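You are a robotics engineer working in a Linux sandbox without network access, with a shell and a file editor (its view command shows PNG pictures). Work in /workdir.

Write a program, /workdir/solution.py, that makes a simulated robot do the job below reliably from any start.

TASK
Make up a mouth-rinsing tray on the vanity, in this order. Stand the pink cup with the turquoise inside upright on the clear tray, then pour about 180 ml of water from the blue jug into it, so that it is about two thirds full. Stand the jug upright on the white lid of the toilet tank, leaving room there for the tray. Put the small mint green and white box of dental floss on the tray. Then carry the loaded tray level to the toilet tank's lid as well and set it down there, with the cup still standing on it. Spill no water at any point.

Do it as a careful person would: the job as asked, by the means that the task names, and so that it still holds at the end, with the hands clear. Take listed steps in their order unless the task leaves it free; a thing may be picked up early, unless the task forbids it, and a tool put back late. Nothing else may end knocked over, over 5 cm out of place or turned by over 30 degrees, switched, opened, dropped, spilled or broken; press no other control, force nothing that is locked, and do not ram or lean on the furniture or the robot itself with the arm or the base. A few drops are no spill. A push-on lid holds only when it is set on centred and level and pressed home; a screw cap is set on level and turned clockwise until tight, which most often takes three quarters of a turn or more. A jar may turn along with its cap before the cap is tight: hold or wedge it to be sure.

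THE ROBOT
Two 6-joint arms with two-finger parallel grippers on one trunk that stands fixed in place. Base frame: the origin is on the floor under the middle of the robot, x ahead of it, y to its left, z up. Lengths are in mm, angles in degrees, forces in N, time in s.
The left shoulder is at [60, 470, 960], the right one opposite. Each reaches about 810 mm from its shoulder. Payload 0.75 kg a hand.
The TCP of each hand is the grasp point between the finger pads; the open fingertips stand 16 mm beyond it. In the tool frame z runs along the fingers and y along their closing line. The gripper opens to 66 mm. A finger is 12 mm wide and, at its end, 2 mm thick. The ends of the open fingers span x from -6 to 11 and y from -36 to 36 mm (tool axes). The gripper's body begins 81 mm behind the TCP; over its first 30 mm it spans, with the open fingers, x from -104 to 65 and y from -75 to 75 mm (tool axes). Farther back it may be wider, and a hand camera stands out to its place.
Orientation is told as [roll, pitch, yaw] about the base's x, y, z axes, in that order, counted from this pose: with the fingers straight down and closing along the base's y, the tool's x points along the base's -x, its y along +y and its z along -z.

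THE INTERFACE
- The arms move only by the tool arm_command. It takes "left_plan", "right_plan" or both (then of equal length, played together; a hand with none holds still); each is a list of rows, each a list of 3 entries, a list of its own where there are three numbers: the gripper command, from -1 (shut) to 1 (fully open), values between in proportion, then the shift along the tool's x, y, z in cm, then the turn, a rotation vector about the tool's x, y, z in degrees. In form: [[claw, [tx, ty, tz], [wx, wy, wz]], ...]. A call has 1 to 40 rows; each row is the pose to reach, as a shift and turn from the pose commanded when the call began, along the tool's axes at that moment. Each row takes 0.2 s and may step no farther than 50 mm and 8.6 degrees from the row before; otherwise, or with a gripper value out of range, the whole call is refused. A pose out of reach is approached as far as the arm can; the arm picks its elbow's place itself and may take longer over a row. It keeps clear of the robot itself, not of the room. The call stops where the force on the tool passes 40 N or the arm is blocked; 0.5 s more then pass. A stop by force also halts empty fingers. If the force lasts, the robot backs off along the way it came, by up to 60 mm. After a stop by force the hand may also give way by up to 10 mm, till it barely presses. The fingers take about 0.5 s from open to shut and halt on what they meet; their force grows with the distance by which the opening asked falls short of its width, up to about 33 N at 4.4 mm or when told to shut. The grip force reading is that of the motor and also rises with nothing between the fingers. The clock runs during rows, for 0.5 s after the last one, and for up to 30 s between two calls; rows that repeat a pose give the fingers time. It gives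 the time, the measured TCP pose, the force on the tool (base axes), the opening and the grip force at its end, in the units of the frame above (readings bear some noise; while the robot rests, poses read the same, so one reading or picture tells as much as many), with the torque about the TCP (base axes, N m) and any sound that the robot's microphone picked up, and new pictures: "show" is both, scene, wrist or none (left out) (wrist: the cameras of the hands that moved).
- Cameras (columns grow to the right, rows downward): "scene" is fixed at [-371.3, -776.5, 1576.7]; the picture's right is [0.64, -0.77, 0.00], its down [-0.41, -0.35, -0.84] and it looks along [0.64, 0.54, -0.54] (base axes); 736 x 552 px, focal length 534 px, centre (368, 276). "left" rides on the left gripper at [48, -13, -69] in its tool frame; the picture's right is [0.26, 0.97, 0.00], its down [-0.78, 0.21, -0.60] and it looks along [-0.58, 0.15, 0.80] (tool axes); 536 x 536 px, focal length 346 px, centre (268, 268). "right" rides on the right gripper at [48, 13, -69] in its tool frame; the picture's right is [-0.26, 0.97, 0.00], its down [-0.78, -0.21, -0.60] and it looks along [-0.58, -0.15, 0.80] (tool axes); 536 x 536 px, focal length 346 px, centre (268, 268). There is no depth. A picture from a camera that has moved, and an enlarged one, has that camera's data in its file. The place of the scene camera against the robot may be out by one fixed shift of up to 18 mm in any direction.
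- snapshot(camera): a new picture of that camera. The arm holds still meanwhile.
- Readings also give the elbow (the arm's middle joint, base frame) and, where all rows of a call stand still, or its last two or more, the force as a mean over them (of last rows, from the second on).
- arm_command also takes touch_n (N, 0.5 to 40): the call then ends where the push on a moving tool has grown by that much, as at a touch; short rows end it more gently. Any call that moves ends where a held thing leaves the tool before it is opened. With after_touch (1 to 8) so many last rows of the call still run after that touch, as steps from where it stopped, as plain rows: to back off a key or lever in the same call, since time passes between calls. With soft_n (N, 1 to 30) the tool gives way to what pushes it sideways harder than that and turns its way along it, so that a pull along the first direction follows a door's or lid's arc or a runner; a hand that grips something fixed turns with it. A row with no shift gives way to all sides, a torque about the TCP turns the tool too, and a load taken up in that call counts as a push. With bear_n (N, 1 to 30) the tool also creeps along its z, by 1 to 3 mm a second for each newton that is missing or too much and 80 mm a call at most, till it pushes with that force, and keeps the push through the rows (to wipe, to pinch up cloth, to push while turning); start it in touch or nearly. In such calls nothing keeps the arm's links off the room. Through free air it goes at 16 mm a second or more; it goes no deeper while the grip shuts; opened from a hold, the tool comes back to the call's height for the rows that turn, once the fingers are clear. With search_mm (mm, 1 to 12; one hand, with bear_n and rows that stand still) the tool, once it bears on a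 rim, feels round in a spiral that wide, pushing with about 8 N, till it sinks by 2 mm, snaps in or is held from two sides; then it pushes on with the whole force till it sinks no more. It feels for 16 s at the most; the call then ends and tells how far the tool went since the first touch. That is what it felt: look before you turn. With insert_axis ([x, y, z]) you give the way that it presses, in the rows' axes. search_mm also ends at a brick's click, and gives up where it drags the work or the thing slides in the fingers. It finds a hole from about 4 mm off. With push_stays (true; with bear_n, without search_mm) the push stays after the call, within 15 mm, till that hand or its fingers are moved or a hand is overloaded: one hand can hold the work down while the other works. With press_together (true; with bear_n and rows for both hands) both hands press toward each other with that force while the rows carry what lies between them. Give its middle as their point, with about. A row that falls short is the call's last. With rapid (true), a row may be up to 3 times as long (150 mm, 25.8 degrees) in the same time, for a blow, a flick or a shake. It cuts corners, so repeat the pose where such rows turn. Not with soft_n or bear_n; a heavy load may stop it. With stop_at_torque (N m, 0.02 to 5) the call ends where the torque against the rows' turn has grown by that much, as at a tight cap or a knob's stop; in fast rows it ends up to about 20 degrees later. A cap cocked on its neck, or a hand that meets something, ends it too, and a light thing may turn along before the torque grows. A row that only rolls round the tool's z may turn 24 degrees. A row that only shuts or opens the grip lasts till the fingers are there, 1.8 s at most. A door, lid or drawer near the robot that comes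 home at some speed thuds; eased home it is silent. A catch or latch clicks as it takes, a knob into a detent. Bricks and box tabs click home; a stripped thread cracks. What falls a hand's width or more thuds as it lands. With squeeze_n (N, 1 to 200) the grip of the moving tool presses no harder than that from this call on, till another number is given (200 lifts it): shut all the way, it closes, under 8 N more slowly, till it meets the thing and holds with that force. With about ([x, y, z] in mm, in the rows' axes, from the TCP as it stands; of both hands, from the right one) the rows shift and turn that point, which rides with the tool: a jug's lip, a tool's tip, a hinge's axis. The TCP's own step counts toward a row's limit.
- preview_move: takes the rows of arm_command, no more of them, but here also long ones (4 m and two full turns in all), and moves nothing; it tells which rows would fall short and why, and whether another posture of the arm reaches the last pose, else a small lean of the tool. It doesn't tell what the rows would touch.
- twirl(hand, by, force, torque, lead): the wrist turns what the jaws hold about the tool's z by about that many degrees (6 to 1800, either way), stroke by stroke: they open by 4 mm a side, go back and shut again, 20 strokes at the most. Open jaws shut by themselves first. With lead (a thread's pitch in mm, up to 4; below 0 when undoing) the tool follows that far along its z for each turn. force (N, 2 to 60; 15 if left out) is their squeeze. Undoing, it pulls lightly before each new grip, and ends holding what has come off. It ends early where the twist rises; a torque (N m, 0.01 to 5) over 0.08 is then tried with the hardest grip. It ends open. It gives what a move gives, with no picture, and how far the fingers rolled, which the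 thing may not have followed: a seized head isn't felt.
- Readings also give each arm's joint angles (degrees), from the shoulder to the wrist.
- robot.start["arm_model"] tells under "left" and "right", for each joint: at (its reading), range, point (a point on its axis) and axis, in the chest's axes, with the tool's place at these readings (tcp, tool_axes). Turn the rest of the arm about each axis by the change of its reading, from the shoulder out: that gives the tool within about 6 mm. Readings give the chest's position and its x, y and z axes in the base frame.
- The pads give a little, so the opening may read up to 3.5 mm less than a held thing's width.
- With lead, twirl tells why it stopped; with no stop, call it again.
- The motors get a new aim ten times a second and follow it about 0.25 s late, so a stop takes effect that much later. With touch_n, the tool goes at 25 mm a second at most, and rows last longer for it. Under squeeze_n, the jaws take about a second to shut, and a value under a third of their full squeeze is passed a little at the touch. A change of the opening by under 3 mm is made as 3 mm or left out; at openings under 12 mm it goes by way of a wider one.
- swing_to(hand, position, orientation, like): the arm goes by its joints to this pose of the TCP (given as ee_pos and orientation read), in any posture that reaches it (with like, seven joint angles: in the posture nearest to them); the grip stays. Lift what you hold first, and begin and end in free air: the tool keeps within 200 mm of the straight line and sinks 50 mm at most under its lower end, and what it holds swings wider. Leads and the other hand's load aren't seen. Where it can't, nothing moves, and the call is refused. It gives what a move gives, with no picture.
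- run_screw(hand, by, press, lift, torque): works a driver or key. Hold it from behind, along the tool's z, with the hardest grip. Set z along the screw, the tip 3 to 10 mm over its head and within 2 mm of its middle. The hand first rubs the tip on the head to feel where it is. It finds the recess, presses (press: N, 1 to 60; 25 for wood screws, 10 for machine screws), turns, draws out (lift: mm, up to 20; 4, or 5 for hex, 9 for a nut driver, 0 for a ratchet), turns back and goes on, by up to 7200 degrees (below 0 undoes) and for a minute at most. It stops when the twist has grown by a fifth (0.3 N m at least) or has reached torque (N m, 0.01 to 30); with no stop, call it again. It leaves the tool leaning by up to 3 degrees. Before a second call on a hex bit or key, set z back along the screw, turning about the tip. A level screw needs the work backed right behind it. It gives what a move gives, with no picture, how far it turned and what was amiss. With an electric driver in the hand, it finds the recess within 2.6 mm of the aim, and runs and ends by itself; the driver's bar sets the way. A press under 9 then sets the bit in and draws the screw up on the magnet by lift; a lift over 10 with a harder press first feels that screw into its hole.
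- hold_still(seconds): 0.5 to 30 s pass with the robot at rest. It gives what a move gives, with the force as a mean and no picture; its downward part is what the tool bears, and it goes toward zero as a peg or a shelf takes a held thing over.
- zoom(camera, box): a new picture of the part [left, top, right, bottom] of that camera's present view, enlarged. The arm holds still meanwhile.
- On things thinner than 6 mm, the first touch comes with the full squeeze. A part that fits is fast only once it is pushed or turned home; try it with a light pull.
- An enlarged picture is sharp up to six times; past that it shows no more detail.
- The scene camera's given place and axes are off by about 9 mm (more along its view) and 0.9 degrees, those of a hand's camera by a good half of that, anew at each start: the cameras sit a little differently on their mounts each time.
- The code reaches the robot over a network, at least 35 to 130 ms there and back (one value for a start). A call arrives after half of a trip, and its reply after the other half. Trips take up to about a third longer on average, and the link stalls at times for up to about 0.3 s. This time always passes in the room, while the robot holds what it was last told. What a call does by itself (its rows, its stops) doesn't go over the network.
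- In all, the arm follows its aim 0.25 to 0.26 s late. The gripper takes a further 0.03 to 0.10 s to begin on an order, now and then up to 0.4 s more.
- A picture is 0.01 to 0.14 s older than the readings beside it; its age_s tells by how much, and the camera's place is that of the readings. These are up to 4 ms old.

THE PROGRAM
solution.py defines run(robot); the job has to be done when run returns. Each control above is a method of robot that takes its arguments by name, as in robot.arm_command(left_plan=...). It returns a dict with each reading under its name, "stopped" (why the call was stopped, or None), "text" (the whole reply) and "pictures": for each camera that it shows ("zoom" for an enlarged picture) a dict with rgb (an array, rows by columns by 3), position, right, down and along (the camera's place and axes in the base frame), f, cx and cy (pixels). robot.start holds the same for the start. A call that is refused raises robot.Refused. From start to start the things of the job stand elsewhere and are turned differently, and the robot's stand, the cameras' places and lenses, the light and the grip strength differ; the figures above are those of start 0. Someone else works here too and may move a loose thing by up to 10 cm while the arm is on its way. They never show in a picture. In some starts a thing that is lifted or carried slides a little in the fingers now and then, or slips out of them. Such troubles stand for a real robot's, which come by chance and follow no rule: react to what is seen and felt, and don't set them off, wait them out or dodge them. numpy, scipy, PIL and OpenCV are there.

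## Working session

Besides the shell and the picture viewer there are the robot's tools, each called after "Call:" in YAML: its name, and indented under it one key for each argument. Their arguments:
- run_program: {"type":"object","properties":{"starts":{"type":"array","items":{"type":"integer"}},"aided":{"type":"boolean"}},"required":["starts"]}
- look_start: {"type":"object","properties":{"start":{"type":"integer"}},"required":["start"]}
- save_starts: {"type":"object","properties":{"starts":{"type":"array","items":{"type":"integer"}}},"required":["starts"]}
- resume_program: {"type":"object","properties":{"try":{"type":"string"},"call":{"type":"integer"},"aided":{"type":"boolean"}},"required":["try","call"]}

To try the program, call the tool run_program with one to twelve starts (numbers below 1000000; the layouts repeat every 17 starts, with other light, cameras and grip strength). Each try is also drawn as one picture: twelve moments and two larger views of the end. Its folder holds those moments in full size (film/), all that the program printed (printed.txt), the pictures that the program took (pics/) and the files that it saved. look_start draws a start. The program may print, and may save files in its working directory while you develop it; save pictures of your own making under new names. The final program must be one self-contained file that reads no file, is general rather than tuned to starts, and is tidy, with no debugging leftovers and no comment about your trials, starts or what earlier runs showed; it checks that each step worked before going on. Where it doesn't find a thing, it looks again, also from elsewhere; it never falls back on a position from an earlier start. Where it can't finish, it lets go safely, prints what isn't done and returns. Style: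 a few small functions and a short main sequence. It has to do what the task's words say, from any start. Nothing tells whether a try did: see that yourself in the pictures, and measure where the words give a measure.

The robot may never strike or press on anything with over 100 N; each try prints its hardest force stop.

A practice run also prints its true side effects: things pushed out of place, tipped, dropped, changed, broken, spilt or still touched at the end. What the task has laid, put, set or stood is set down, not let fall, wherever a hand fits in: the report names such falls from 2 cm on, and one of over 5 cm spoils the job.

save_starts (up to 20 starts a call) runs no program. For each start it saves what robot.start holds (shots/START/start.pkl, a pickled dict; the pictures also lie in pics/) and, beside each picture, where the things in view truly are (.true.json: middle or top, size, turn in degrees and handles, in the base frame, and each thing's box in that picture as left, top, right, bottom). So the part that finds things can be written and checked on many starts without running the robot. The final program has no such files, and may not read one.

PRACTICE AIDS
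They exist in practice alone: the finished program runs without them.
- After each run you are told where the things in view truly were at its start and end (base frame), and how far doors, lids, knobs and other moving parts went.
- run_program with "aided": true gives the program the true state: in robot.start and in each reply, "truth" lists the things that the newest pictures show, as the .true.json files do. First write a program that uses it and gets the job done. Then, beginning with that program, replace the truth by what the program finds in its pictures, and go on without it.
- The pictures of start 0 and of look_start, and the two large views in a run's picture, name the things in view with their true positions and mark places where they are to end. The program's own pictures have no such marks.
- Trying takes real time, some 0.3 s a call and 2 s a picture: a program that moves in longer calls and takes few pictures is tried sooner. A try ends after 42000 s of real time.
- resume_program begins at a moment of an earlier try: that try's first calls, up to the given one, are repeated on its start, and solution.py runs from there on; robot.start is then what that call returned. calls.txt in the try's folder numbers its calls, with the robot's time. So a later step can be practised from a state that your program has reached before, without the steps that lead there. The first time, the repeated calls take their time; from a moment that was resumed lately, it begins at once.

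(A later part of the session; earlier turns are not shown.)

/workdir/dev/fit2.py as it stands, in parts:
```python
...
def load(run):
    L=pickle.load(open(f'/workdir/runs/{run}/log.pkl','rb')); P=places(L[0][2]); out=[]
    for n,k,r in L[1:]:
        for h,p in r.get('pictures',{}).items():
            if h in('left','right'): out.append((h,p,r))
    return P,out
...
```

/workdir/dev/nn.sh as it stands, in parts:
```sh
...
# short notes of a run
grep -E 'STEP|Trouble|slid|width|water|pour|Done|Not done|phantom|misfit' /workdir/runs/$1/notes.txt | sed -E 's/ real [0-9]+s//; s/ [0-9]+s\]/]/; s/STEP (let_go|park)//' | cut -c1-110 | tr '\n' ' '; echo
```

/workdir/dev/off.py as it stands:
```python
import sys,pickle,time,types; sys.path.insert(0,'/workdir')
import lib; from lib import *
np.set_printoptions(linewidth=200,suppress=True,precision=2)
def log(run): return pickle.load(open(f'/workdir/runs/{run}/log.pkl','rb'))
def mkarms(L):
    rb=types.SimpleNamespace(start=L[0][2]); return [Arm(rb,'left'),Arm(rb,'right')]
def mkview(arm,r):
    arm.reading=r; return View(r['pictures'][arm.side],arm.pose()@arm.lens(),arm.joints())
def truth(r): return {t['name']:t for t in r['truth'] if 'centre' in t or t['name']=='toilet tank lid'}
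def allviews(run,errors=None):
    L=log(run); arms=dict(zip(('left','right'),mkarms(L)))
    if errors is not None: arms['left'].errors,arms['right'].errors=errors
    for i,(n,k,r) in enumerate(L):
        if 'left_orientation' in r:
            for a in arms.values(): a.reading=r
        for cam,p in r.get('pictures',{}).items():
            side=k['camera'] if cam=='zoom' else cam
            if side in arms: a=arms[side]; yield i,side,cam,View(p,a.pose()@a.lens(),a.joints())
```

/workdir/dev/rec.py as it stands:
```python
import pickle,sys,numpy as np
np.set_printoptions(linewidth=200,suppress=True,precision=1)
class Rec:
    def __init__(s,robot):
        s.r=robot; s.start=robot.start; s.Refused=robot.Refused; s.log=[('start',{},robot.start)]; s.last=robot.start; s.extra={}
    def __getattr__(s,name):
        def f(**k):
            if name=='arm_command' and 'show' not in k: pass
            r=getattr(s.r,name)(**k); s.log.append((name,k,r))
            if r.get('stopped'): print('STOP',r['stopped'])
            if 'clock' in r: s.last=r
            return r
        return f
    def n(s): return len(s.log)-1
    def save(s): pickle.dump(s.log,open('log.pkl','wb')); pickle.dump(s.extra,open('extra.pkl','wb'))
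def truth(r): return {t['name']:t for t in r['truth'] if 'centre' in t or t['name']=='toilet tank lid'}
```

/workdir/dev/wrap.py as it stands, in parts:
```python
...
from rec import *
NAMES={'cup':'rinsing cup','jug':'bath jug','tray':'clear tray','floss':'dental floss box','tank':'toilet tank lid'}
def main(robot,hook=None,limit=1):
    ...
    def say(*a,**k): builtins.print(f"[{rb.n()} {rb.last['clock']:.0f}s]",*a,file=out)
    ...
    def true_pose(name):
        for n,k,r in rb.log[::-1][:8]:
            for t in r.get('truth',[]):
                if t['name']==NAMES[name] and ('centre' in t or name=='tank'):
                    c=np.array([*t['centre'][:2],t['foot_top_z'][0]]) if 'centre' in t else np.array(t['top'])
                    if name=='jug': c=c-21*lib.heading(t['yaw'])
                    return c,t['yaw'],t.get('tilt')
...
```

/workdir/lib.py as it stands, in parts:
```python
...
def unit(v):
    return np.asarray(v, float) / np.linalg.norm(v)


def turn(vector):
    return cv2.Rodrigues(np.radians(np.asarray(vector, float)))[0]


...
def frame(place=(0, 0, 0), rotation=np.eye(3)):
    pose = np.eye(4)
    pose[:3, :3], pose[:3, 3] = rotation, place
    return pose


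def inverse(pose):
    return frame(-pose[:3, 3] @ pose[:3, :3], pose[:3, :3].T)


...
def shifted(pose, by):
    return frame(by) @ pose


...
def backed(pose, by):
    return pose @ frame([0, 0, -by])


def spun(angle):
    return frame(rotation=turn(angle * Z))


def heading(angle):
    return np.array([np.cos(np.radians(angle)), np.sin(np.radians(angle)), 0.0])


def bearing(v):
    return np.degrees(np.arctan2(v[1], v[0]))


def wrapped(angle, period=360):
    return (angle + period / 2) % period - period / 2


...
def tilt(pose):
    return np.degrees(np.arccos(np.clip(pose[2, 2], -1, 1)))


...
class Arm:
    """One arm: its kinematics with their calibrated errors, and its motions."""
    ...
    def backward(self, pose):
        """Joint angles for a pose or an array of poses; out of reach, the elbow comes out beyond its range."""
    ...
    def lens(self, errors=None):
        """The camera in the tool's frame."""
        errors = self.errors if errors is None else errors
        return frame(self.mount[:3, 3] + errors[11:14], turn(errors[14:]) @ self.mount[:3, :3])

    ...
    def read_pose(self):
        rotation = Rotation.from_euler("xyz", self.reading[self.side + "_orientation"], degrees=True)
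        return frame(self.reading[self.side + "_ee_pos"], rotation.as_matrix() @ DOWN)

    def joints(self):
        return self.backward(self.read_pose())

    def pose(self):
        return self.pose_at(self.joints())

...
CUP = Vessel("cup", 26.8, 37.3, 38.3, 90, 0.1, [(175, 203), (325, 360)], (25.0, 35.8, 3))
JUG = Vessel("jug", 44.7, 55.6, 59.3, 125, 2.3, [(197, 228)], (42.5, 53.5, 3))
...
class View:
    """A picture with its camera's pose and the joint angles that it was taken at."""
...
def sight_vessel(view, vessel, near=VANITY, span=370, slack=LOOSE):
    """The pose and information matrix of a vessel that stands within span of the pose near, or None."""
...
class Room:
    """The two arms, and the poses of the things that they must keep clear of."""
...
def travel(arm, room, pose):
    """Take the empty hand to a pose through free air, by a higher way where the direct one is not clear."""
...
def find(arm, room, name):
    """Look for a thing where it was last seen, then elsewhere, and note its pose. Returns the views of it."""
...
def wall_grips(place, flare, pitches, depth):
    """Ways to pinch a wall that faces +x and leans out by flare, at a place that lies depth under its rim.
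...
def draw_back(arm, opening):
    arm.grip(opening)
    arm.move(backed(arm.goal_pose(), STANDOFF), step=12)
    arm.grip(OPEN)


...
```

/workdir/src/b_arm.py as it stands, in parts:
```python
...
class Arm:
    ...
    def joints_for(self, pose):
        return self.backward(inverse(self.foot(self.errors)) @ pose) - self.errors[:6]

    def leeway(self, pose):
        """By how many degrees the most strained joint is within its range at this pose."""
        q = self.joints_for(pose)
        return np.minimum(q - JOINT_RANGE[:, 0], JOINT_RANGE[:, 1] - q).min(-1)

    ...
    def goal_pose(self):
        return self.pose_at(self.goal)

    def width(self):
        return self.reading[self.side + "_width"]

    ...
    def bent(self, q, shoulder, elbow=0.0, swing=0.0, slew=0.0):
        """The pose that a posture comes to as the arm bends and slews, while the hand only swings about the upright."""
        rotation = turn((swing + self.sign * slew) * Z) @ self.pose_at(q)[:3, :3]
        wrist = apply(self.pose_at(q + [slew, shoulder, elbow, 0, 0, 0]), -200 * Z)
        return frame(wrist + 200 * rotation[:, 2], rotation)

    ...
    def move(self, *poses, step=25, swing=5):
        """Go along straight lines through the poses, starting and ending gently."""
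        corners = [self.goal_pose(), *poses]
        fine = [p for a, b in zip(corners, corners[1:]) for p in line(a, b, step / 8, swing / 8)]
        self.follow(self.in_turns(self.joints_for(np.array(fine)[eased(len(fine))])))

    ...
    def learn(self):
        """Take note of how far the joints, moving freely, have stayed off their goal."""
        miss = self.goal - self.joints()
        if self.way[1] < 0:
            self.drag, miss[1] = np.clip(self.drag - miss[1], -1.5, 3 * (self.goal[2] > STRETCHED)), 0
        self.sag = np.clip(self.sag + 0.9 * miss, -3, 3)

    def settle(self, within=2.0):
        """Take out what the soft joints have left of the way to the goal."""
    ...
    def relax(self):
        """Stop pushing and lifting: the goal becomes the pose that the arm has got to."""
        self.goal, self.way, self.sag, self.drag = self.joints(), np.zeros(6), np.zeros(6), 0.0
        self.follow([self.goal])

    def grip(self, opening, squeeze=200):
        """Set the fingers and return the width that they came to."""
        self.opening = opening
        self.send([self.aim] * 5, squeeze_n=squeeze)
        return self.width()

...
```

View /workdir/runs/036_start1185/film.png

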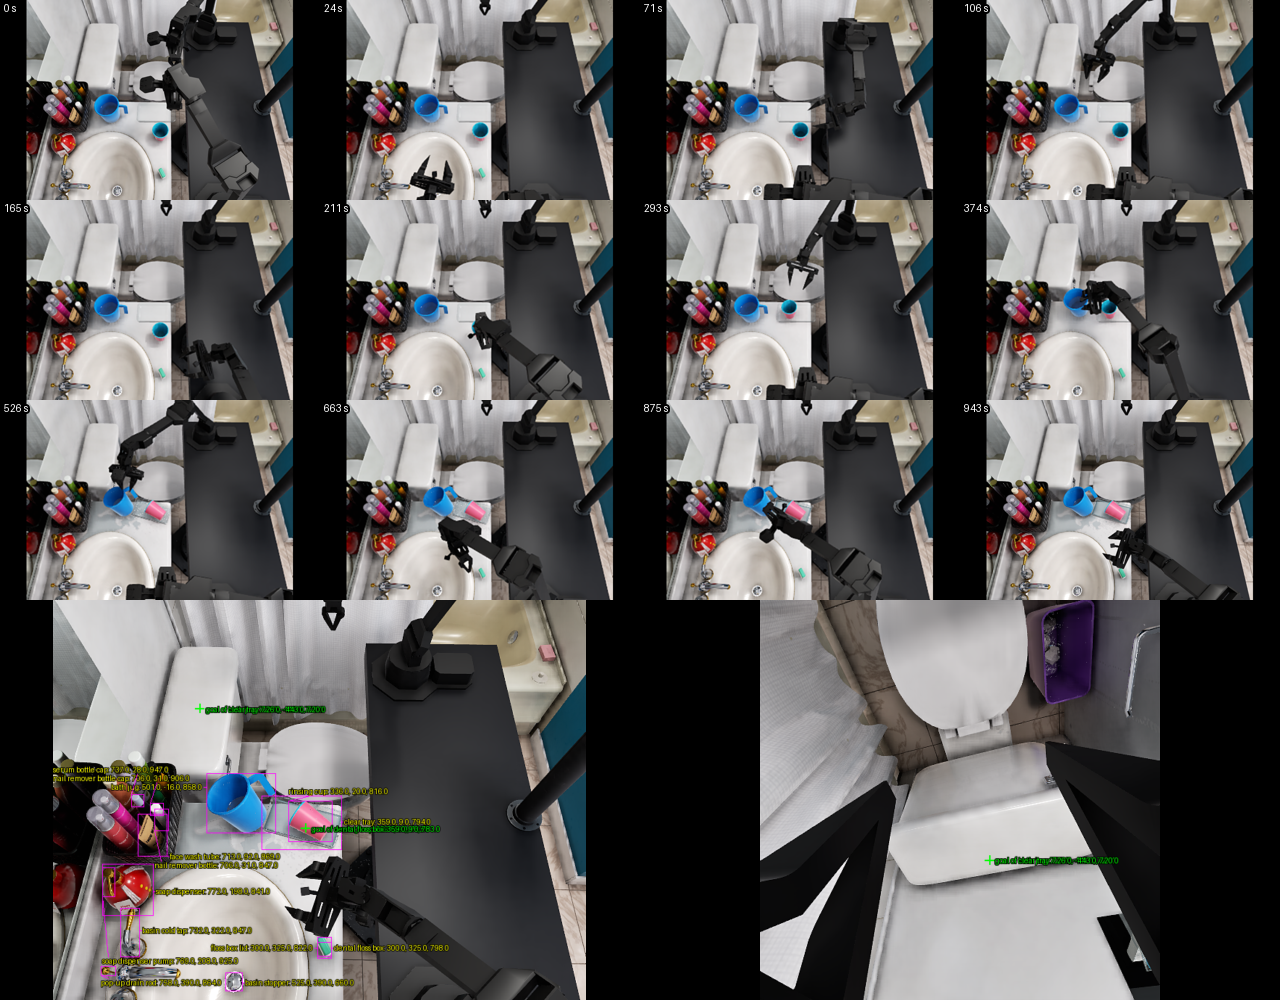

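```bash
cd /workdir && sed -n '/162 489s/,$p' runs/036_start1185/notes.txt | head -20| cut -c1-170; sed -n 160,178p runs/036_start1185/calls.txt | tr '\n' ';'; echo; for s in 1121 1129 1133 1135 1143 1156 1166 1188; do echo == $s; grep -E 'approach jug|width|refit jug|slid|water|Trouble|phantom' runs/036_start$s/notes.txt | sed -E 's/\[[0-9. ]+\] tilt/tilt/; s/ [0-9]+s\]/]/' | tr '\n' ' ' | sed -E 's/\[[0-9]+\] slid/slid/g; s/ \[([0-9]+)\] /\n[\1] /g' | cut -c1-120; echo; done; cat dev/t_show.py; nproc; uptime
```

```text
[162 489s] pour {'cup': 0.0, 'jug': np.float64(355.25239539602296)} 52.5751281752695 70.84109898112862
[165 498s] level cup 68.75 0.134 0.021
[165 498s] water 175.85881534604704
[165 498s] STEP stow_jug real 2787s
[167 501s] refit jug [1. 1. 1. 1. 1.] tilt 0.5 was 0.6 [-0.2 -0.7 -0.5] w 3.6
[167 501s] slid 5.9
[168 505s] Trouble: no way to carry the jug
[168 505s] STEP recover real 3028s
[172 518s] lower -6 [-0.7  4.6 21.6]
[181 542s] tray score 0.145513295030312
[181 542s] tray score 0.1548976807506207
[181 542s] note tray [355.1   7.  780. ] -19 
[229 705s] Trouble: the cup is not to be seen
[229 705s] STEP recover real 9276s
[236 731s] tray score 0.12504171852999713
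[236 731s] tray score 0.11950414765996296
[243 749s] tray score 0.11145751671599335
[243 749s] tray score 0.11461477669888209
[250 772s] tray score 0.15865903198801762
[250 772s] tray score 0.18446994998606203
160 487.8 s arm_command;161 488.6 s arm_command;162 489.4 s arm_command;163 493.5 s arm_command;164 498.3 s arm_command;165 498.4 s snapshot;166 500.9 s arm_command;167 501.0 s snapshot;168 505.1 s arm_command;169 513.3 s arm_command;170 515.5 s arm_command;171 517.1 s arm_command;172 518.5 s arm_command;173 519.4 s arm_command;174 521.7 s arm_command;175 526.1 s arm_command;176 527.8 s arm_command;177 532.5 s arm_command;178 532.6 s snapshot;
== 1121
[57] width 2.0
[98] approach jug 35.32865620299896 [ 0.3 -0.   0. ]
[103] width 7.0
[109] refit jug tilt 3.6 was 0.3 [6.8 3.2 2.6] w 5.9 slid -2.7
[115] refit jug tilt 0.5 was 0.2 [-0.7 -0.9 -2.3] w 5.9 slid -0.5
[117] refit jug tilt 26.9 was 27.8 [-0.8  3.1 -0.6] w 5.7 slid -0.6
[119] refit jug tilt 39.3 was 39.8 [-0.1  1.2  0.1] w 5.7 slid -1.0
[121] refit jug tilt 45.9 was 46.2 [-0.3  0.8 -0.2] w 5.7 slid -1.2
[123] refit jug tilt 46.3 was 46.5 [-0.1  0.2  0. ] w 5.7 slid -1.2
[127] water 164.7632331720558
[129] refit jug tilt 1.8 was 1.0 [ 2.1 -2.1 -1.7] w 5.5 slid -0.1
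[157] width 17.2
[200] width 2.2 slid -11.9 slid -9.5 

== 1129
[57] width 3.7
[96] approach jug 35.32865620299896 [-0.3 -0.   0. ]
[101] width 6.8
[107] refit jug tilt 2.9 was 1.0 [8.1 2.6 2.6] w 5.8 slid -2.1
[113] refit jug tilt 1.0 was 0.4 [ 0.1  1.  -3.3] w 5.8 slid 0.7
[115] refit jug tilt 27.2 was 27.8 [-0.5  2.4 -0.2] w 5.8 slid 0.4
[117] refit jug tilt 39.6 was 40.2 [-0.8  1.2 -0.1] w 5.8 slid 0.0
[119] refit jug tilt 45.9 was 46.1 [-0.2  0.8  0.1] w 5.8 slid -0.4
[121] refit jug tilt 46.8 was 46.9 [-0.2  0.2 -0. ] w 5.8 slid -0.5
[127] water 157.24016367355017
[129] refit jug tilt 1.5 was 0.6 [ 2.1 -2.5 -2.1] w 5.4 slid 1.2
[158] width 17.3
[203] width 2.0 slid -10.9 slid -8.5 

== 1133
[59] width 3.2
[99] approach jug 35.32865620299896 [-0.1 -0.8  0. ]
[104] width 6.8
[110] refit jug tilt 3.6 was 1.3 [9.7 2.8 1.8] w 5.8 slid -1.3
[116] refit jug tilt 0.6 was 0.5 [-1.   0.7 -2.8] w 5.8 slid 1.7
[118] refit jug tilt 27.3 was 27.4 [-1.3  2.5 -1.2] w 5.4 slid 1.7
[120] refit jug tilt 39.9 was 40.5 [-1.3  1.8 -0.1] w 5.4 slid 0.7
[122] refit jug tilt 46.1 was 46.2 [-0.2  0.6  0. ] w 5.4 slid 0.5
[124] refit jug tilt 46.3 was 46.4 [-0.3  0.2 -0.3] w 5.4 slid 0.5
[128] water 190.78168848060005
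[130] refit jug tilt 5.5 was 0.9 [12.5  2.3 -1.1] w 4.0 slid 2.6
[158] width 17.3
[204] width 2.2 slid -10.7 slid -8.0 

== 1135
[55] width 2.0
[96] approach jug 35.32865620299896 [-0.4 -0.2  0. ]
[101] width 6.9
[107] refit jug tilt 2.3 was 0.8 [ 3.1 -1.9  0.9] w 6.3 slid -1.8
[113] refit jug tilt 4.4 was 0.9 [11.7  1.  -3.5] w 5.0 slid -0.8
[115] refit jug tilt 24.1 was 27.3 [-1.4  7.3 -0.5] w 4.6 slid -0.5
[117] refit jug tilt 35.1 was 39.8 [-0.4 10.7 -1.7] w 4.0 slid -0.4
[119] refit jug tilt 45.6 was 46.0 [-0.6  1.1 -0. ] w 4.0 slid -1.0
[121] refit jug tilt 46.1 was 46.3 [ 0.2 -0.1 -0.5] w 4.0 slid -0.4
[130] water 172.4158099545185
[132] refit jug tilt 1.2 was 0.9 [ 1.9 -1.2 -0.4] w 3.6 slid 0.1
[160] width 17.2
[217] width 2.0 slid -12.3 slid -9.5 

== 1143
[57] width 2.0
[95] approach jug 35.32865620299896 [-1.4 -1.4  0. ]
[100] width 4.4
[105] refit jug tilt 2.6 was 1.4 [ 6.7 -0.1  5.2] w 4.2 slid -2.8
[111] refit jug tilt 0.9 was 0.7 [-3.6  1.8 -2.8] w 4.2 slid -0.5
[113] refit jug tilt 27.8 was 28.1 [ 0.4  1.1 -0.5] w 4.2 slid 0.3
[115] refit jug tilt 39.3 was 40.0 [ 0.3 -0.9 -1.4] w 4.2 slid 1.3
[117] refit jug tilt 46.7 was 46.4 [0.2 0.9 0.8] w 4.2 slid 0.8
[119] refit jug tilt 46.7 was 46.7 [ 0.2  0.1 -0. ] w 4.2 slid 0.7
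[125] water 175.85881534604704
[127] refit jug tilt 0.9 was 0.5 [ 1.4 -0.7  2.1] w 4.0 slid -0.9
[156] width 17.2
[200] width 2.2 slid -13.3 slid -8.6 

== 1156
[84] width 3.6
[124] approach jug 30.39783399222341 [-0.7 -2.5  0. ]
[129] width 4.7
[135] refit jug tilt 0.3 was 0.6 [1.1 0.5 3.3] w 4.3 slid -3.0
[141] refit jug tilt 0.7 was 0.1 [-0.9  2.3 -3.3] w 4.3 slid -0.3
[143] refit jug tilt 27.5 was 27.8 [ 1.4 -0.4 -0.3] w 4.3 slid -0.2
[145] refit jug tilt 40.5 was 40.5 [ 0.  -0.2 -0.1] w 4.7 slid -0.4
[147] refit jug tilt 46.6 was 46.6 [0.5 0.2 0. ] w 4.3 slid -0.6
[149] refit jug tilt 46.8 was 46.8 [-0.   0.1  0.2] w 4.3 slid -0.8
[156] water 176.72360944841134
[158] refit jug tilt 0.4 was 0.5 [-1.5 -0.6  0.5] w 4.3 slid -1.0
[185] width 17.3
[231] width 2.2 slid -11.1 slid -9.5 

== 1166
[49] Trouble: the cup is not where it was seen
[82] width 3.6
[122] approach jug 30.39783399222341 [-0.6 -0.2  0. ]
[127] width 4.2
[133] refit jug tilt 1.4 was 1.0 [5.7 2.1 4. ] w 4.1 slid -2.4
[139] refit jug tilt 1.0 was 0.3 [-4.1  1.6 -3.1] w 4.2 slid -0.5
[141] refit jug tilt 27.6 was 28.1 [-0.7 -0.3 -1.5] w 4.2 slid 1.4
[143] refit jug tilt 40.0 was 39.9 [-0.3  0.6 -0.5] w 4.2 slid 2.1
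[145] refit jug tilt 46.5 was 46.2 [-0.   0.8  0.6] w 4.2 slid 1.7
[147] refit jug tilt 46.4 was 46.6 [-0.  -0.  -0.4] w 4.1 slid 2.1
[155] water 181.0719125139387
[157] refit jug tilt 0.7 was 0.6 [-0.2 -1.   2.2] w 4.1 slid 0.0
[184] width 17.2
[229] width 2.2 slid -11.3 slid -9.1 

== 1188
[55] width 3.4
[96] approach jug 35.32865620299896 [0.3 0.2 0. ]
[105] width 6.8
[108] phantom stop [  45.   46.   53.  -20.   52. -142.]
[128] approach jug 35.328656202998985 [-0.4 -0.4  0. ]
[133] width 4.9
[139] refit jug tilt 2.4 was 0.6 [8.1 3.2 3.6] w 4.9 slid -1.3
[145] refit jug tilt 1.3 was 0.9 [-2.2  2.2  0.5] w 4.8 slid -2.0
[147] refit jug tilt 25.2 was 28.1 [ 3.6  1.3 -1.6] w 4.2 slid 0.8
[149] refit jug tilt 41.3 was 40.3 [-0.1  2.1  1.9] w 4.2 slid -0.3
[151] refit jug tilt 46.3 was 46.6 [ 0.1  0.1 -0.3] w 4.2 slid -0.0
[153] refit jug tilt 46.9 was 46.8 [-0.1  0.1  0.1] w 4.2 slid -0.1
[162] water 176.72360944841134
[164] refit jug tilt 0.7 was 0.7 [ 1.1 -1.8  1.8] w 4.1 slid -1.9
[192] width 17.2
[238] width 2.0 slid -13.8 slid -10.3 

from off import *
# usage: cols scale run:call ...
ims=[]; cols,sc=int(sys.argv[1]),float(sys.argv[2]); cache={}
for s in sys.argv[3:]:
    run,cs=s.split(':'); L=cache.setdefault(run,None) or log(run); cache={run:L}
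    for c in cs.split(','):
        for p in L[int(c)][2].get('pictures',{}).values():
            im=np.ascontiguousarray(p['rgb'][:536,:536]); cv2.putText(im,f'{run[4:]} {c}',(10,28),0,.8,(255,0,0),2); ims.append(im)
while len(ims)%cols: ims.append(0*ims[0])
M=np.vstack([np.hstack(ims[k:k+cols]) for k in range(0,len(ims),cols)])
cv2.imwrite('/workdir/pics/m.png',cv2.resize(M[...,::-1],None,fx=sc,fy=sc,interpolation=cv2.INTER_AREA))
2
 03:46:56 up  6:34,  0 users,  load average: 0.00, 0.00, 0.00
```

```bash
cd /workdir && grep -H -B1 -E 'slid ([6-9]|[1-9][0-9])\.' runs/*/notes.txt | sed 's#runs/##; s#/notes.txt##' | cut -c1-150; grep -H 'refit' runs/*/notes.txt | awk '{for(i=1;i<=NF;i++) if($i=="tilt"){d=$(i+1)-$(i+3); if(d>6||d<-6) print}}' | sed 's#runs/##; s#/notes.txt##' | cut -c1-150; python3 - <<'E'
import pickle,numpy as np
L=pickle.load(open('runs/036_start1174/log.pkl','rb'))
for i in range(99,110):
    n,k,r=L[i]
    print(i,n,[ (a,len(b)) for a,b in k.items() if 'plan' in a],r.get('clock'),r.get('right_ee_pos'),r.get('right_width'),r.get('right_grip_force'),r.get('right_ft_force'),[l for l in r['text'].splitlines() if 'sound' in l])
E
python3 dev/t_show.py 3 0.9 036_start1174:96,99,107 036_start1185:142,165,167
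```

```text
027_start44-[199 594s] refit cup [1.  1.  1.  0.9 0.5] tilt 11.9 was 0.6 [  2.2   5.2 -20.8] w 2.2
027_start44:[199 594s] slid 8.3
--
031_start512-[111 367s] refit jug [0.8 0.8 0.8 0.8 0.8] tilt 27.4 was 28.2 [-0.3 -1.2 -1.5] w 4.2
031_start512:[111 367s] slid 6.3
--
031_start723-[111 356s] refit jug [0.9 0.9 0.9 0.9 0.9] tilt 2.2 was 0.9 [-0.2  5.4 -4. ] w 3.8
031_start723:[111 356s] slid 6.8
031_start723-[113 361s] refit jug [0.9 0.9 0.9 0.9 0.9] tilt 24.9 was 28.0 [-4.8  6.7  0.3] w 3.4
031_start723:[113 361s] slid 6.6
031_start723-[115 364s] refit jug [0.9 0.9 0.9 0.9 0.9] tilt 39.7 was 40.1 [-1.  -0.4 -0.4] w 3.4
031_start723:[115 364s] slid 6.5
031_start723-[117 367s] refit jug [0.9 0.9 0.9 0.9 0.9] tilt 49.2 was 46.5 [ 4.9 -2.   0.8] w 2.7
031_start723:[117 367s] slid 7.6
031_start723-[119 368s] refit jug [0.9 0.9 0.9 0.9 0.9] tilt 46.9 was 47.0 [-0.6  0.2 -0.4] w 2.7
031_start723:[119 368s] slid 7.6
--
031_start723-[129 387s] refit jug [0.9 0.9 0.9 0.9 0.9] tilt 1.2 was 0.6 [ 3.1 -1.7 -2.1] w 2.7
031_start723:[129 387s] slid 9.2
--
036_start1174-[107 342s] refit jug [0.9 0.9 0.3 0.3 0.2] tilt 20.9 was 0.5 [  7.9 -43.7 -44.7] w 3.1
036_start1174:[107 342s] slid 33.6
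018_start7:[101 310s] refit jug [ 8.  9. 32. 26. 15.] tilt 18.9 was 0.2 [ 28.1  16.2 -16.9] w 2.9
027_start44:[199 594s] refit cup [1.  1.  1.  0.9 0.5] tilt 11.9 was 0.6 [  2.2   5.2 -20.8] w 2.2
036_start1174:[107 342s] refit jug [0.9 0.9 0.3 0.3 0.2] tilt 20.9 was 0.5 [  7.9 -43.7 -44.7] w 3.1
036_start1185:[142 455s] refit jug [0.9 0.9 0.9 0.9 0.5] tilt 10.0 was 1.1 [ 9.6 29.8  0.1] w 4.5
99 snapshot [] None None None None None []
100 arm_command [('right_plan', 11)] 314.1 [524.5, -61.2, 889.2] 35.9 0.1 [-16.4, -16.5, 0.0] []
101 arm_command [('right_plan', 5)] 316.1 [526.3, -59.6, 889.7] 4.7 31.0 [2.0, 1.9, 4.6] []
102 arm_command [('right_plan', 11)] 319.0 [529.6, -57.8, 929.2] 2.3 31.2 [-9.0, -11.4, -6.1] []
103 arm_command [('right_plan', 40)] 327.7 [403.2, -134.1, 983.2] 3.1 31.2 [1.7, 1.8, -11.5] []
104 arm_command [('right_plan', 40)] 336.4 [443.1, -64.0, 1088.4] 3.1 30.8 [7.4, 8.9, -4.5] []
105 arm_command [('right_plan', 1)] 337.1 [443.2, -62.8, 1091.5] 3.1 31.6 [18.2, 25.0, 8.1] []
106 arm_command [('left_plan', 17)] 341.7 [442.6, -63.3, 1093.4] 3.1 31.3 [8.5, 11.8, -1.1] []
107 snapshot [] None None None None None []
108 arm_command [('right_plan', 21)] 345.5 [441.7, -109.9, 1060.4] 0.0 24.2 [-7.4, -8.0, -7.3] []
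109 arm_command [('right_plan', 5)] 347.3 [442.4, -110.3, 1061.0] 35.9 0.0 [2.7, 1.6, 2.4] []
```

View /workdir/pics/m.png

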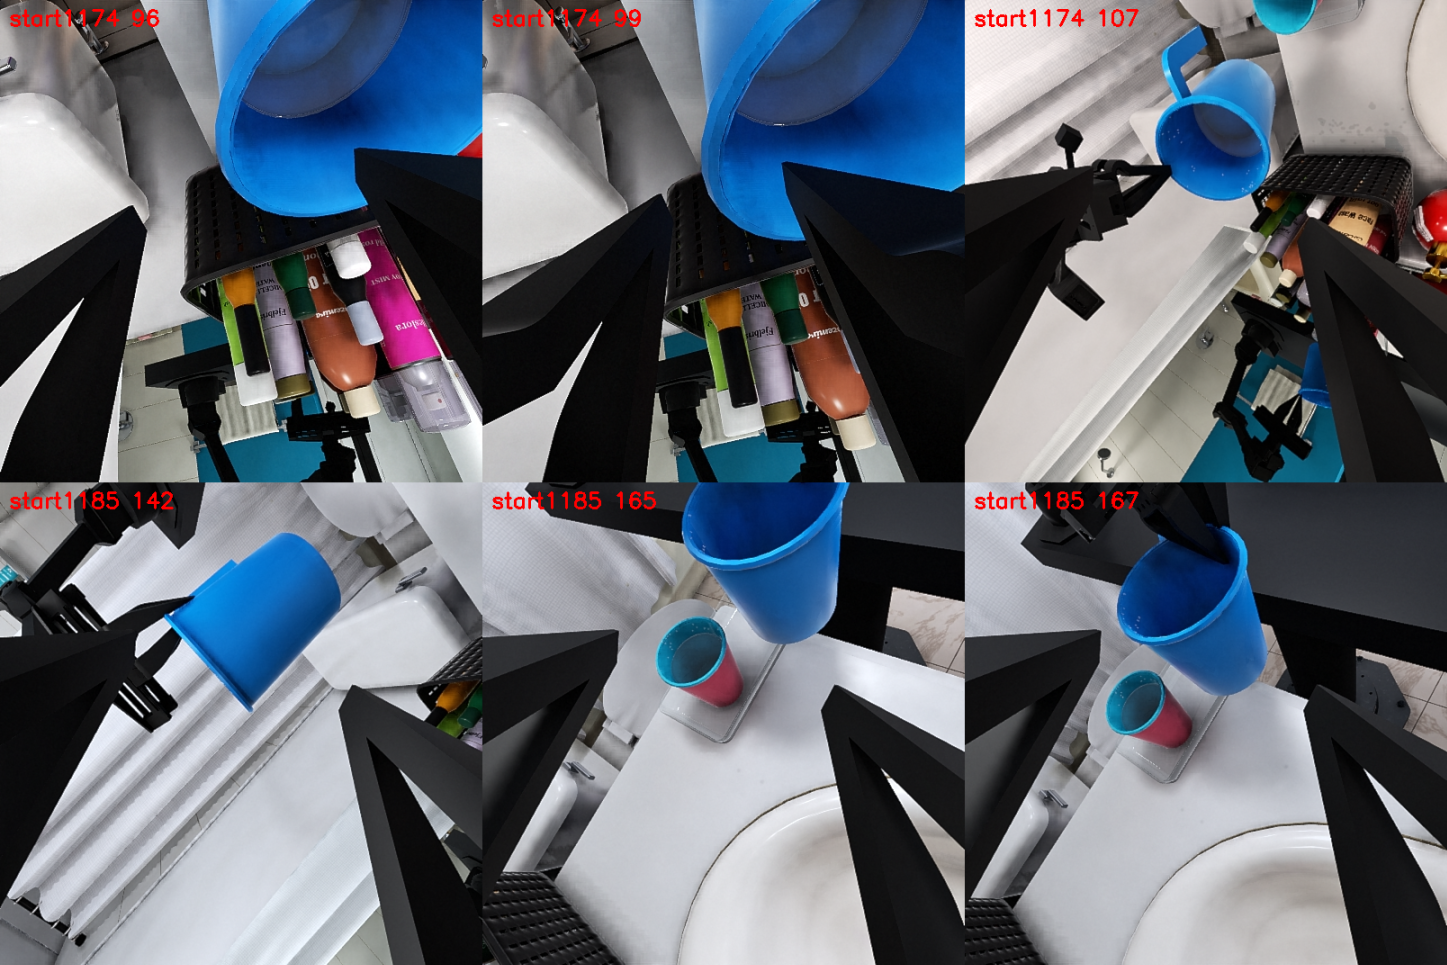

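```bash
cd /workdir && ls -la runs/03[1-6]*/log.pkl runs/02*/log.pkl 2>/dev/null | awk '{print $9,int($5/1e6)}' | tr '\n' ' '; cat > dev/t_bite.py <<'E'
import pickle,sys,re,types,glob
sys.path[:0]=['/workdir','/workdir/dev']
from lib import *
np.set_printoptions(precision=1,suppress=True,linewidth=200)
for d in sorted(glob.glob('runs/036*')+glob.glob('runs/035*')):
    N=open(d+'/notes.txt').read().splitlines(); L=pickle.load(open(d+'/log.pkl','rb')); E=pickle.load(open(d+'/extra.pkl','rb')).get('errors')
    if E is None: continue
    room=Room(types.SimpleNamespace(start=L[0][2])); room.left.errors,room.right.errors=E
    num=lambda s:np.array(re.findall(r'-?\d+\.\d*',s),float)
    for i,l in enumerate(N):
        if 'note jug' in l: jug=num(l.split('note jug')[1].split(']')[0])
        if 'approach jug' in l and 'width' in N[i+2]:
            p=jug+num(l.split('[')[2]); c=int(N[i+2][1:].split()[0]); side='left' if 'left_plan' in L[c][1] else 'right'; arm=getattr(room,side); out=[]
            for k in (c-1,c):
                arm.reading=L[k][2]; H=arm.pose(); off=H[:3,3]-p
                rad=unit(H[:3,1]*[1,1,0]); rad*=np.sign(rad@off); tan=np.cross(Z,rad); tan*=np.sign(tan@H[:3,2])
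                out.append(np.array([off@rad,off@tan,125-off[2]]))
            print(d[-4:],side[0],f"at{bearing(rad):.0f} pitch {np.degrees(np.arctan2(H[:3,2]@tan,-H[2,2])):.1f} lean {np.degrees(np.arcsin(H[2,1]*np.sign(H[:3,1]@rad))):.1f} xfwd {np.sign(H[:3,0]@tan):+.0f}",*out,'w',[L[k][2].get(side+'_width') for k in (c,c+1,c+2)])
E
python3 dev/t_bite.py
```

```text
runs/021_start12/log.pkl 29 runs/021_start15/log.pkl 32 runs/023_start15/log.pkl 0 runs/024_start15/log.pkl 38 runs/025_start15/log.pkl 30 runs/026_start29/log.pkl 29 runs/028_start44/log.pkl 30 runs/029_start44/log.pkl 15 runs/032_start113/log.pkl 5 runs/033_start101/log.pkl 0 runs/035_start101/log.pkl 4 runs/036_start1121/log.pkl 58 runs/036_start1129/log.pkl 58 runs/036_start1133/log.pkl 58 runs/036_start1135/log.pkl 62 runs/036_start1143/log.pkl 58 runs/036_start1156/log.pkl 69 runs/036_start1166/log.pkl 67 runs/036_start1174/log.pkl 33 runs/036_start1185/log.pkl 89 runs/036_start1188/log.pkl 63 1121 r at-70 pitch 34.8 lean -5.0 xfwd +1 [49.6  5.4 19.7] [49.5  5.3 20.5] w [7.0, 5.9, 5.9]
1129 r at-70 pitch 34.9 lean -5.1 xfwd +1 [51.2  5.1 19.6] [50.9  5.4 19.4] w [6.8, 5.8, 5.8]
1133 r at-70 pitch 35.2 lean -5.2 xfwd +1 [49.2  5.2 19.5] [49.1  5.5 19.7] w [6.8, 5.8, 5.8]
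1135 r at-76 pitch 35.1 lean -4.9 xfwd +1 [50.5  5.4 19.7] [50.5  5.8 19.4] w [6.9, 6.3, 6.3]
1143 r at156 pitch 35.0 lean -5.0 xfwd -1 [49.6  9.4 19.2] [50.2 10.2 19.2] w [4.4, 4.4, 4.4]
1156 r at172 pitch 29.8 lean -5.2 xfwd -1 [50.6  8.  20. ] [50.2  8.5 20. ] w [4.7, 4.7, 4.7]
1166 r at166 pitch 30.2 lean -5.5 xfwd -1 [50.   8.  19.6] [49.5  8.6 19.7] w [4.2, 4.2, 4.1]
1174 r at-90 pitch 25.5 lean -5.5 xfwd -1 [48.8  6.6 19.3] [47.3  8.2 18.9] w [4.7, 2.3, 3.1]
1185 l at79 pitch 35.2 lean -4.5 xfwd +1 [51.6  5.4 20.1] [51.3  5.2 20.1] w [7.3, 7.0, 7.0]
1185 r at162 pitch 35.2 lean -5.2 xfwd -1 [49.6 10.4 19. ] [49.5 11.  18.7] w [6.4, 6.4, 4.9]
1188 l at76 pitch 35.0 lean -5.3 xfwd +1 [49.1  4.3 19.2] [49.2  4.9 18.5] w [6.8, 6.6, 6.6]
1188 r at166 pitch 35.2 lean -5.0 xfwd -1 [50.4 10.1 17.3] [50.9 10.3 19.1] w [4.9, 4.9, 4.9]
```

```bash
cd /workdir && cat > dev/h_bite.py <<'E'
import numpy as np
def hook(lib,rb,say):
    lib.Arm.heard_fall=False
    def true():
        t=next(t for t in rb.last['truth'] if t['name']=='bath jug' and 'centre' in t)
        return np.array([*t['centre'][:2],780])-21*lib.heading(t['yaw']),t
    def run(robot):
        room=lib.Room(robot); arm=room.right
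        lib.find(arm,room,'jug'); err=room.at['jug'][:3,3]-true()[0]
        for pitch,at,offs in ((35,-70,(0,-4,-8,-12,4)),(25,-70,(0,-5,5))):
            G=[lib.spun(at)@g for g in lib.wall_grips(np.array([49.5,0,106]),lib.JUG.flare,(pitch,),19)]
            tan=lib.heading(at+90)
            for g in G:
                if g[:3,2]@tan<0: continue
                pose=lambda o=0: lib.shifted(g,true()[0]+err+o*tan)
                say('grip',pitch,np.sign(g[:3,0]@tan),arm.leeway(pose()),arm.joints_for(pose()))
                if arm.leeway(pose())<-3: continue
                lib.travel(arm,room,lib.backed(pose(),70)); arm.learn(); arm.grip(30)
                for o in offs:
                    arm.move(lib.backed(pose(o),25),step=12); arm.learn()
                    arm.move(pose(o),step=8); arm.settle()
                    got=(arm.pose()[:3,3]-true()[0]-err); w=arm.grip(0); t0=true()[1]['tilt']; here=arm.goal_pose()
                    arm.move(arm.bent(arm.goal,0,-4),step=8); t=true()[1]; w2=arm.width()
                    say('o',o,'tan',round(got@tan,1),'rad',round(got@lib.heading(at),1),'depth',round(125-got[2],1),'w',w,w2,'tilt',t0,t['tilt'],t['foot_top_z'])
                    arm.move(here,step=8); arm.relax(); arm.grip(30)
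                lib.draw_back(arm,36)
    lib.run=run
E
cat > solution.py <<'E'
import sys; sys.path[:0]=['/workdir/dev']
import wrap,h_bite
def run(robot): wrap.main(robot,h_bite.hook,limit=1)
E
```

```text
(no output)
```

Call:
resume_program:
  try: "031_start101"
  call: 87
  aided: true

```text
start 101: the program ran to its end; ended at 520 s after 89 calls; force stops 0; side effects: none; picture: runs/037_start101/film.png
truly, at the start (base frame, mm): rinsing cup middle [267.0, 216.0, 825.0], turned 76.0 degrees; clear tray top [330.0, 30.0, 783.0], turned 0.0 degrees; bath jug middle [500.0, 30.0, 843.0], turned 180.0 degrees; toilet tank lid top [676.0, -443.0, 720.0], turned -90.0 degrees; dental floss box middle [349.0, 117.0, 798.0], turned -148.0 degrees; clear tray middle [330.0, 30.0, 794.0], turned 0.0 degrees; floss box lid middle [349.0, 117.0, 822.0], turned to -0.0 degrees (shut 0.0, open 140.0); argan oil bottle cap middle [666.0, -58.0, 941.0], turned -90.0 degrees; aloe gel bottle cap middle [702.0, -69.0, 967.0], turned -90.0 degrees; nail remover bottle cap middle [656.0, 31.0, 906.0], turned -90.0 degrees; tea tree oil bottle cap middle [670.0, -14.0, 924.0], turned -90.0 degrees
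truly, at the end (base frame, mm): rinsing cup middle [366.0, 34.0, 829.0], turned 16.0 degrees; clear tray top [330.0, 30.0, 783.0], turned 0.0 degrees; bath jug middle [526.0, 73.0, 843.0], turned 166.0 degrees; toilet tank lid top [676.0, -443.0, 720.0], turned -90.0 degrees; dental floss box middle [349.0, 117.0, 798.0], turned -148.0 degrees; clear tray middle [330.0, 30.0, 794.0], turned 0.0 degrees; nail remover bottle cap middle [656.0, 31.0, 906.0], turned -90.0 degrees; tea tree oil bottle cap middle [670.0, -14.0, 924.0], turned -90.0 degrees; argan oil bottle cap middle [666.0, -58.0, 941.0], turned -90.0 degrees; serum bottle cap middle [687.0, 29.0, 947.0], turned -90.0 degrees; nail remover bottle middle [656.0, 31.0, 847.0], turned -90.0 degrees; tea tree oil bottle middle [670.0, -14.0, 856.0], turned -90.0 degrees; argan oil bottle middle [666.0, -58.0, 872.0], turned -90.0 degrees; serum bottle middle [687.0, 29.0, 870.0], turned -90.0 degrees; face wash tube middle [663.0, 92.0, 869.0], turned -98.0 degrees; aloe gel bottle cap middle [702.0, -69.0, 967.0], turned -90.0 degrees
truly, parts that move: floss box lid turns from 0 (shut) to 140 (open) degrees: -0 at the start, -0 to -0 on the way, -0 at the end; body mist can button slides from 0 (shut) to 3 (open) mm: -0 at the start, -0 to -0 on the way, -0 at the end; basin cold tap turns from 0 (shut) to 80 (open) degrees: 0 at the start, 0 to 0 on the way, 0 at the end; pop-up drain rod slides from 0 (shut) to 30 (open) mm: -0 at the start, -0 to -0 on the way, -0 at the end; basin hot tap turns from 0 (shut) to 80 (open) degrees: 0 at the start, 0 to 0 on the way, 0 at the end; soap dispenser pump slides from 0 (shut) to 14 (open) mm: -0 at the start, -0 to -0 on the way, -0 at the end; flush lever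 turns from 0 (shut) to 35 (open) degrees: -0 at the start, -0 to -0 on the way, -0 at the end
```

```bash
cd /workdir && cat runs/037_start101/notes.txt | cut -c1-190
```

```text
[7 322s] note jug [527.3  27.2 780. ] -180 err [ 6.3 -2.8  0. ] yaw 0 tilt 0
[7 322s] grip 35 1.0 14.41783351451646 [  45.8   48.    54.4  -14.    46.4 -145.5]
[14 345s] o 0 tan 4.3 rad 49.2 depth 17.9 w 6.6 2.8 tilt 1 1 [780.0, 907.0]
[21 359s] o -4 tan -2.0 rad 49.8 depth 22.2 w 6.6 5.5 tilt 4 5 [787.0, 928.0]
[28 374s] o -8 tan -4.1 rad 49.5 depth 15.9 w 6.0 6.2 tilt 1 1 [795.0, 923.0]
[35 391s] o -12 tan -8.1 rad 47.9 depth 11.3 w 4.1 4.2 tilt 5 3 [798.0, 931.0]
[42 405s] o 4 tan 6.4 rad 48.7 depth 18.5 w 6.0 5.7 tilt 2 2 [798.0, 929.0]
[48 420s] grip 35 -1.0 0.07876627944339987 [ 46.3  55.5  40.1 -12.8  53.2  32.8]
[55 444s] o 0 tan 10.3 rad 48.1 depth 17.9 w 5.9 5.9 tilt 1 1 [798.0, 926.0]
[62 459s] o -4 tan 6.0 rad 47.6 depth 11.7 w 5.5 5.6 tilt 0 0 [795.0, 921.0]
[69 474s] o -8 tan 0.3 rad 47.0 depth 7.4 w 4.1 4.1 tilt 1 1 [796.0, 926.0]
[76 490s] o -12 tan -3.0 rad 49.7 depth 18.0 w 3.8 3.6 tilt 5 3 [790.0, 925.0]
[83 504s] o 4 tan 13.6 rad 48.2 depth 17.1 w 6.0 6.0 tilt 3 2 [794.0, 927.0]
[89 520s] grip 25 1.0 -26.83508562006046 [  45.4   67.9   13.2   -5.2   76.1 -153.7]
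[89 520s] grip 25 -1.0 -26.83508562006046 [45.2 67.9 13.2 -5.2 76.  26.2]
```

```bash
cd /workdir; ls runs | tail -3; cat solution.py; ls -la --time-style=full-iso runs/037_start101 | head -20; grep -h 'STEP' runs/036_start1121/notes.txt; python3 -c "
import time,numpy as np
t=time.time(); s=0
for i in range(10**7): s+=i
print(time.time()-t)"
```

```text
036_start1185
036_start1188
037_start101
import sys; sys.path[:0]=['/workdir/dev']
import wrap,h_bite
def run(robot): wrap.main(robot,h_bite.hook,limit=1)
total 4368
drwxr-xr-x  5 agent agent    4096 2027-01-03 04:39:51.262615806 +0000 .
drwxr-xr-x 81 agent agent    4096 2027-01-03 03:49:34.338751293 +0000 ..
drwxr-xr-x  2 agent agent    4096 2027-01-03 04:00:53.834657702 +0000 __pycache__
-rw-r--r--  1 agent agent    3992 1970-01-01 00:00:00.000000000 +0000 calls.txt
-rw-r--r--  1 agent agent       5 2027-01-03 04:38:37.019750739 +0000 extra.pkl
drwxr-xr-x  2 agent agent    4096 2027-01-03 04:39:51.250615807 +0000 film
-rw-r--r--  1 agent agent 1339411 1970-01-01 00:00:00.000000000 +0000 film.png
-rw-r--r--  1 agent agent   69661 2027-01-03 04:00:53.797523135 +0000 lib.py
-rw-r--r--  1 agent agent 3013843 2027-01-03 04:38:37.016350229 +0000 log.pkl
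-rw-r--r--  1 agent agent    1173 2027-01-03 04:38:37.011950990 +0000 notes.txt
drwxr-xr-x  2 agent agent    4096 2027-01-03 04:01:56.094123000 +0000 pics
-rw-r--r--  1 agent agent       1 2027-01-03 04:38:37.019750739 +0000 printed.txt
-rw-r--r--  1 agent agent     114 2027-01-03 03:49:34.345104900 +0000 solution.py
[0 0s] STEP get_bearings real 0s
[31 94s] STEP look_around real 233s
[50 179s] STEP stand_cup real 452s
[88 295s] STEP fill_cup real 794s
[127 409s] STEP stow_jug real 2174s
[149 466s] STEP add_floss real 2380s
[180 547s] STEP carry_tray real 2691s
[229 677s] STEP let_go real 3183s
[229 677s] STEP park real 3183s
[229 677s] STEP let_go real 3183s
[229 677s] STEP park real 3183s
0.8321025371551514
```

```bash
cd /workdir && cat > dev/t_vol.py <<'E'
import pickle,sys,re,types,glob
sys.path[:0]=['/workdir','/workdir/dev']
from lib import *
import lib
from t_tau import grav
lib.print=lambda *a:None
np.set_printoptions(precision=1,suppress=True,linewidth=200)
for d in sorted(glob.glob('runs/036*')):
    s=d.split('start')[1]
    N=open(d+'/notes.txt').read().splitlines(); L=pickle.load(open(d+'/log.pkl','rb'))
    P=[l for l in N if '] pour' in l]
    if not P: continue
    c=int(P[0][1:].split()[0]); W=[l for l in N if '] water' in l][0]; cw=int(W[1:].split()[0])
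    clock=L[cw-1][2]['clock']
    room=pickle.load(open(f'dev/state/ck_{s}_{clock:.1f}.pkl','rb')); left,right=room.left,room.right
    def view(k):
        left.reading=right.reading=next(L[j][2] for j in range(k,0,-1) if 'clock' in L[j][2] and 'left_ee_pos' in L[j][2])
        return View(L[k][2]['pictures']['left'],left.pose()@left.lens())
    snaps=[k for k in range(c) if L[k][0]=='snapshot'][-6:]
    right.reading=L[c][2]; J=right.pose()@inverse(right.hold.grip); tw=heading(bearing(J[:,2])); q0=right.joints()
    rows=L[c+1][1]['right_plan']; rot=np.array([np.linalg.norm(r[2]) for r in rows]); r=rows[rot.argmax()]
    q1=right.backward(right.read_pose()@frame(10*np.array(r[1]),turn(r[2])))
    ct=[]
    for k in (snaps[0],cw):
        f=sight_vessel(view(k),CUP,room.at['cup'],20); ct.append(np.degrees(f[0][:3,2]@tw) if f else np.nan)
    print(s,W.split()[-1][:5],f'tilt {tilt(J):.1f} +{rot.max():.1f} tw {bearing(tw):.0f} lip-hand {wrapped(bearing(inverse(J)[:3,:3]@tw)-bearing(right.hold.grip[:3,3])):.0f} cup',np.array(ct),'dur',round(L[c+1][2]['clock']-L[c][2]['clock']-.2*len(rows),1),q0,q1-q0)
E
python3 dev/t_vol.py
```

```text
1121 164.7 tilt 46.5 +22.1 tw 120 lip-hand -179 cup [0.1 0.1] dur 0.7 [  67.2   37.1   66.1  -54.4   81.6 -137.9] [  5.7  12.3 -16.5 -16.2  16.6 -11.2]
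1129 157.2 tilt 46.5 +23.7 tw 120 lip-hand -178 cup [0.2 0.2] dur 0.6 [  68.6   37.5   66.5  -56.1   79.5 -135.2] [  5.6  15.  -18.2 -16.3  16.6 -12.2]
1133 190.7 tilt 46.5 +24.1 tw 135 lip-hand -160 cup [-0.1 -0.1] dur 0.6 [  69.7   35.5   74.9  -68.4   71.8 -121.4] [  5.8  10.5  -6.6 -17.2  14.9  -3.4]
1135 172.4 tilt 46.2 +23.9 tw 120 lip-hand -171 cup [0. 0.] dur 0.6 [  63.4   35.3   71.1  -60.2   79.5 -137.3] [  6.   12.8 -11.7 -16.8  15.7  -7.1]
1143 175.8 tilt 46.2 +24.4 tw -15 lip-hand 157 cup [0.4 0.5] dur 0.7 [ 47.1  36.1  76.9  69.2  75.1 -63.4] [-5.  10.9 -6.8 16.2 14.5  5.7]
1156 176.7 tilt 46.4 +25.3 tw -15 lip-hand 157 cup [0.2 0.3] dur 0.7 [ 42.4  30.7  83.2  63.6  81.  -72.4] [-5.7 13.8 -7.8 15.2 15.8  5.2]
1166 181.0 tilt 46.4 +23.7 tw -15 lip-hand 157 cup [0.3 0.3] dur 0.5 [ 37.7  25.9  90.3  67.6  80.9 -69.4] [-5.8 12.1 -7.7 14.2 16.6  4.9]
1185 175.8 tilt 46.6 +24.3 tw -30 lip-hand 154 cup [0.3 0.4] dur 0.5 [ 46.8  33.1  75.3  64.3  72.8 -46.3] [-6.9  8.9 -1.9 20.3 14.1 -4.9]
1188 176.7 tilt 46.9 +25.2 tw -29 lip-hand 154 cup [0.4 0.5] dur 0.7 [ 44.7  39.5  72.1  71.6  69.5 -61.1] [-5.1 11.4 -3.  18.7 13.9  0.1]
```

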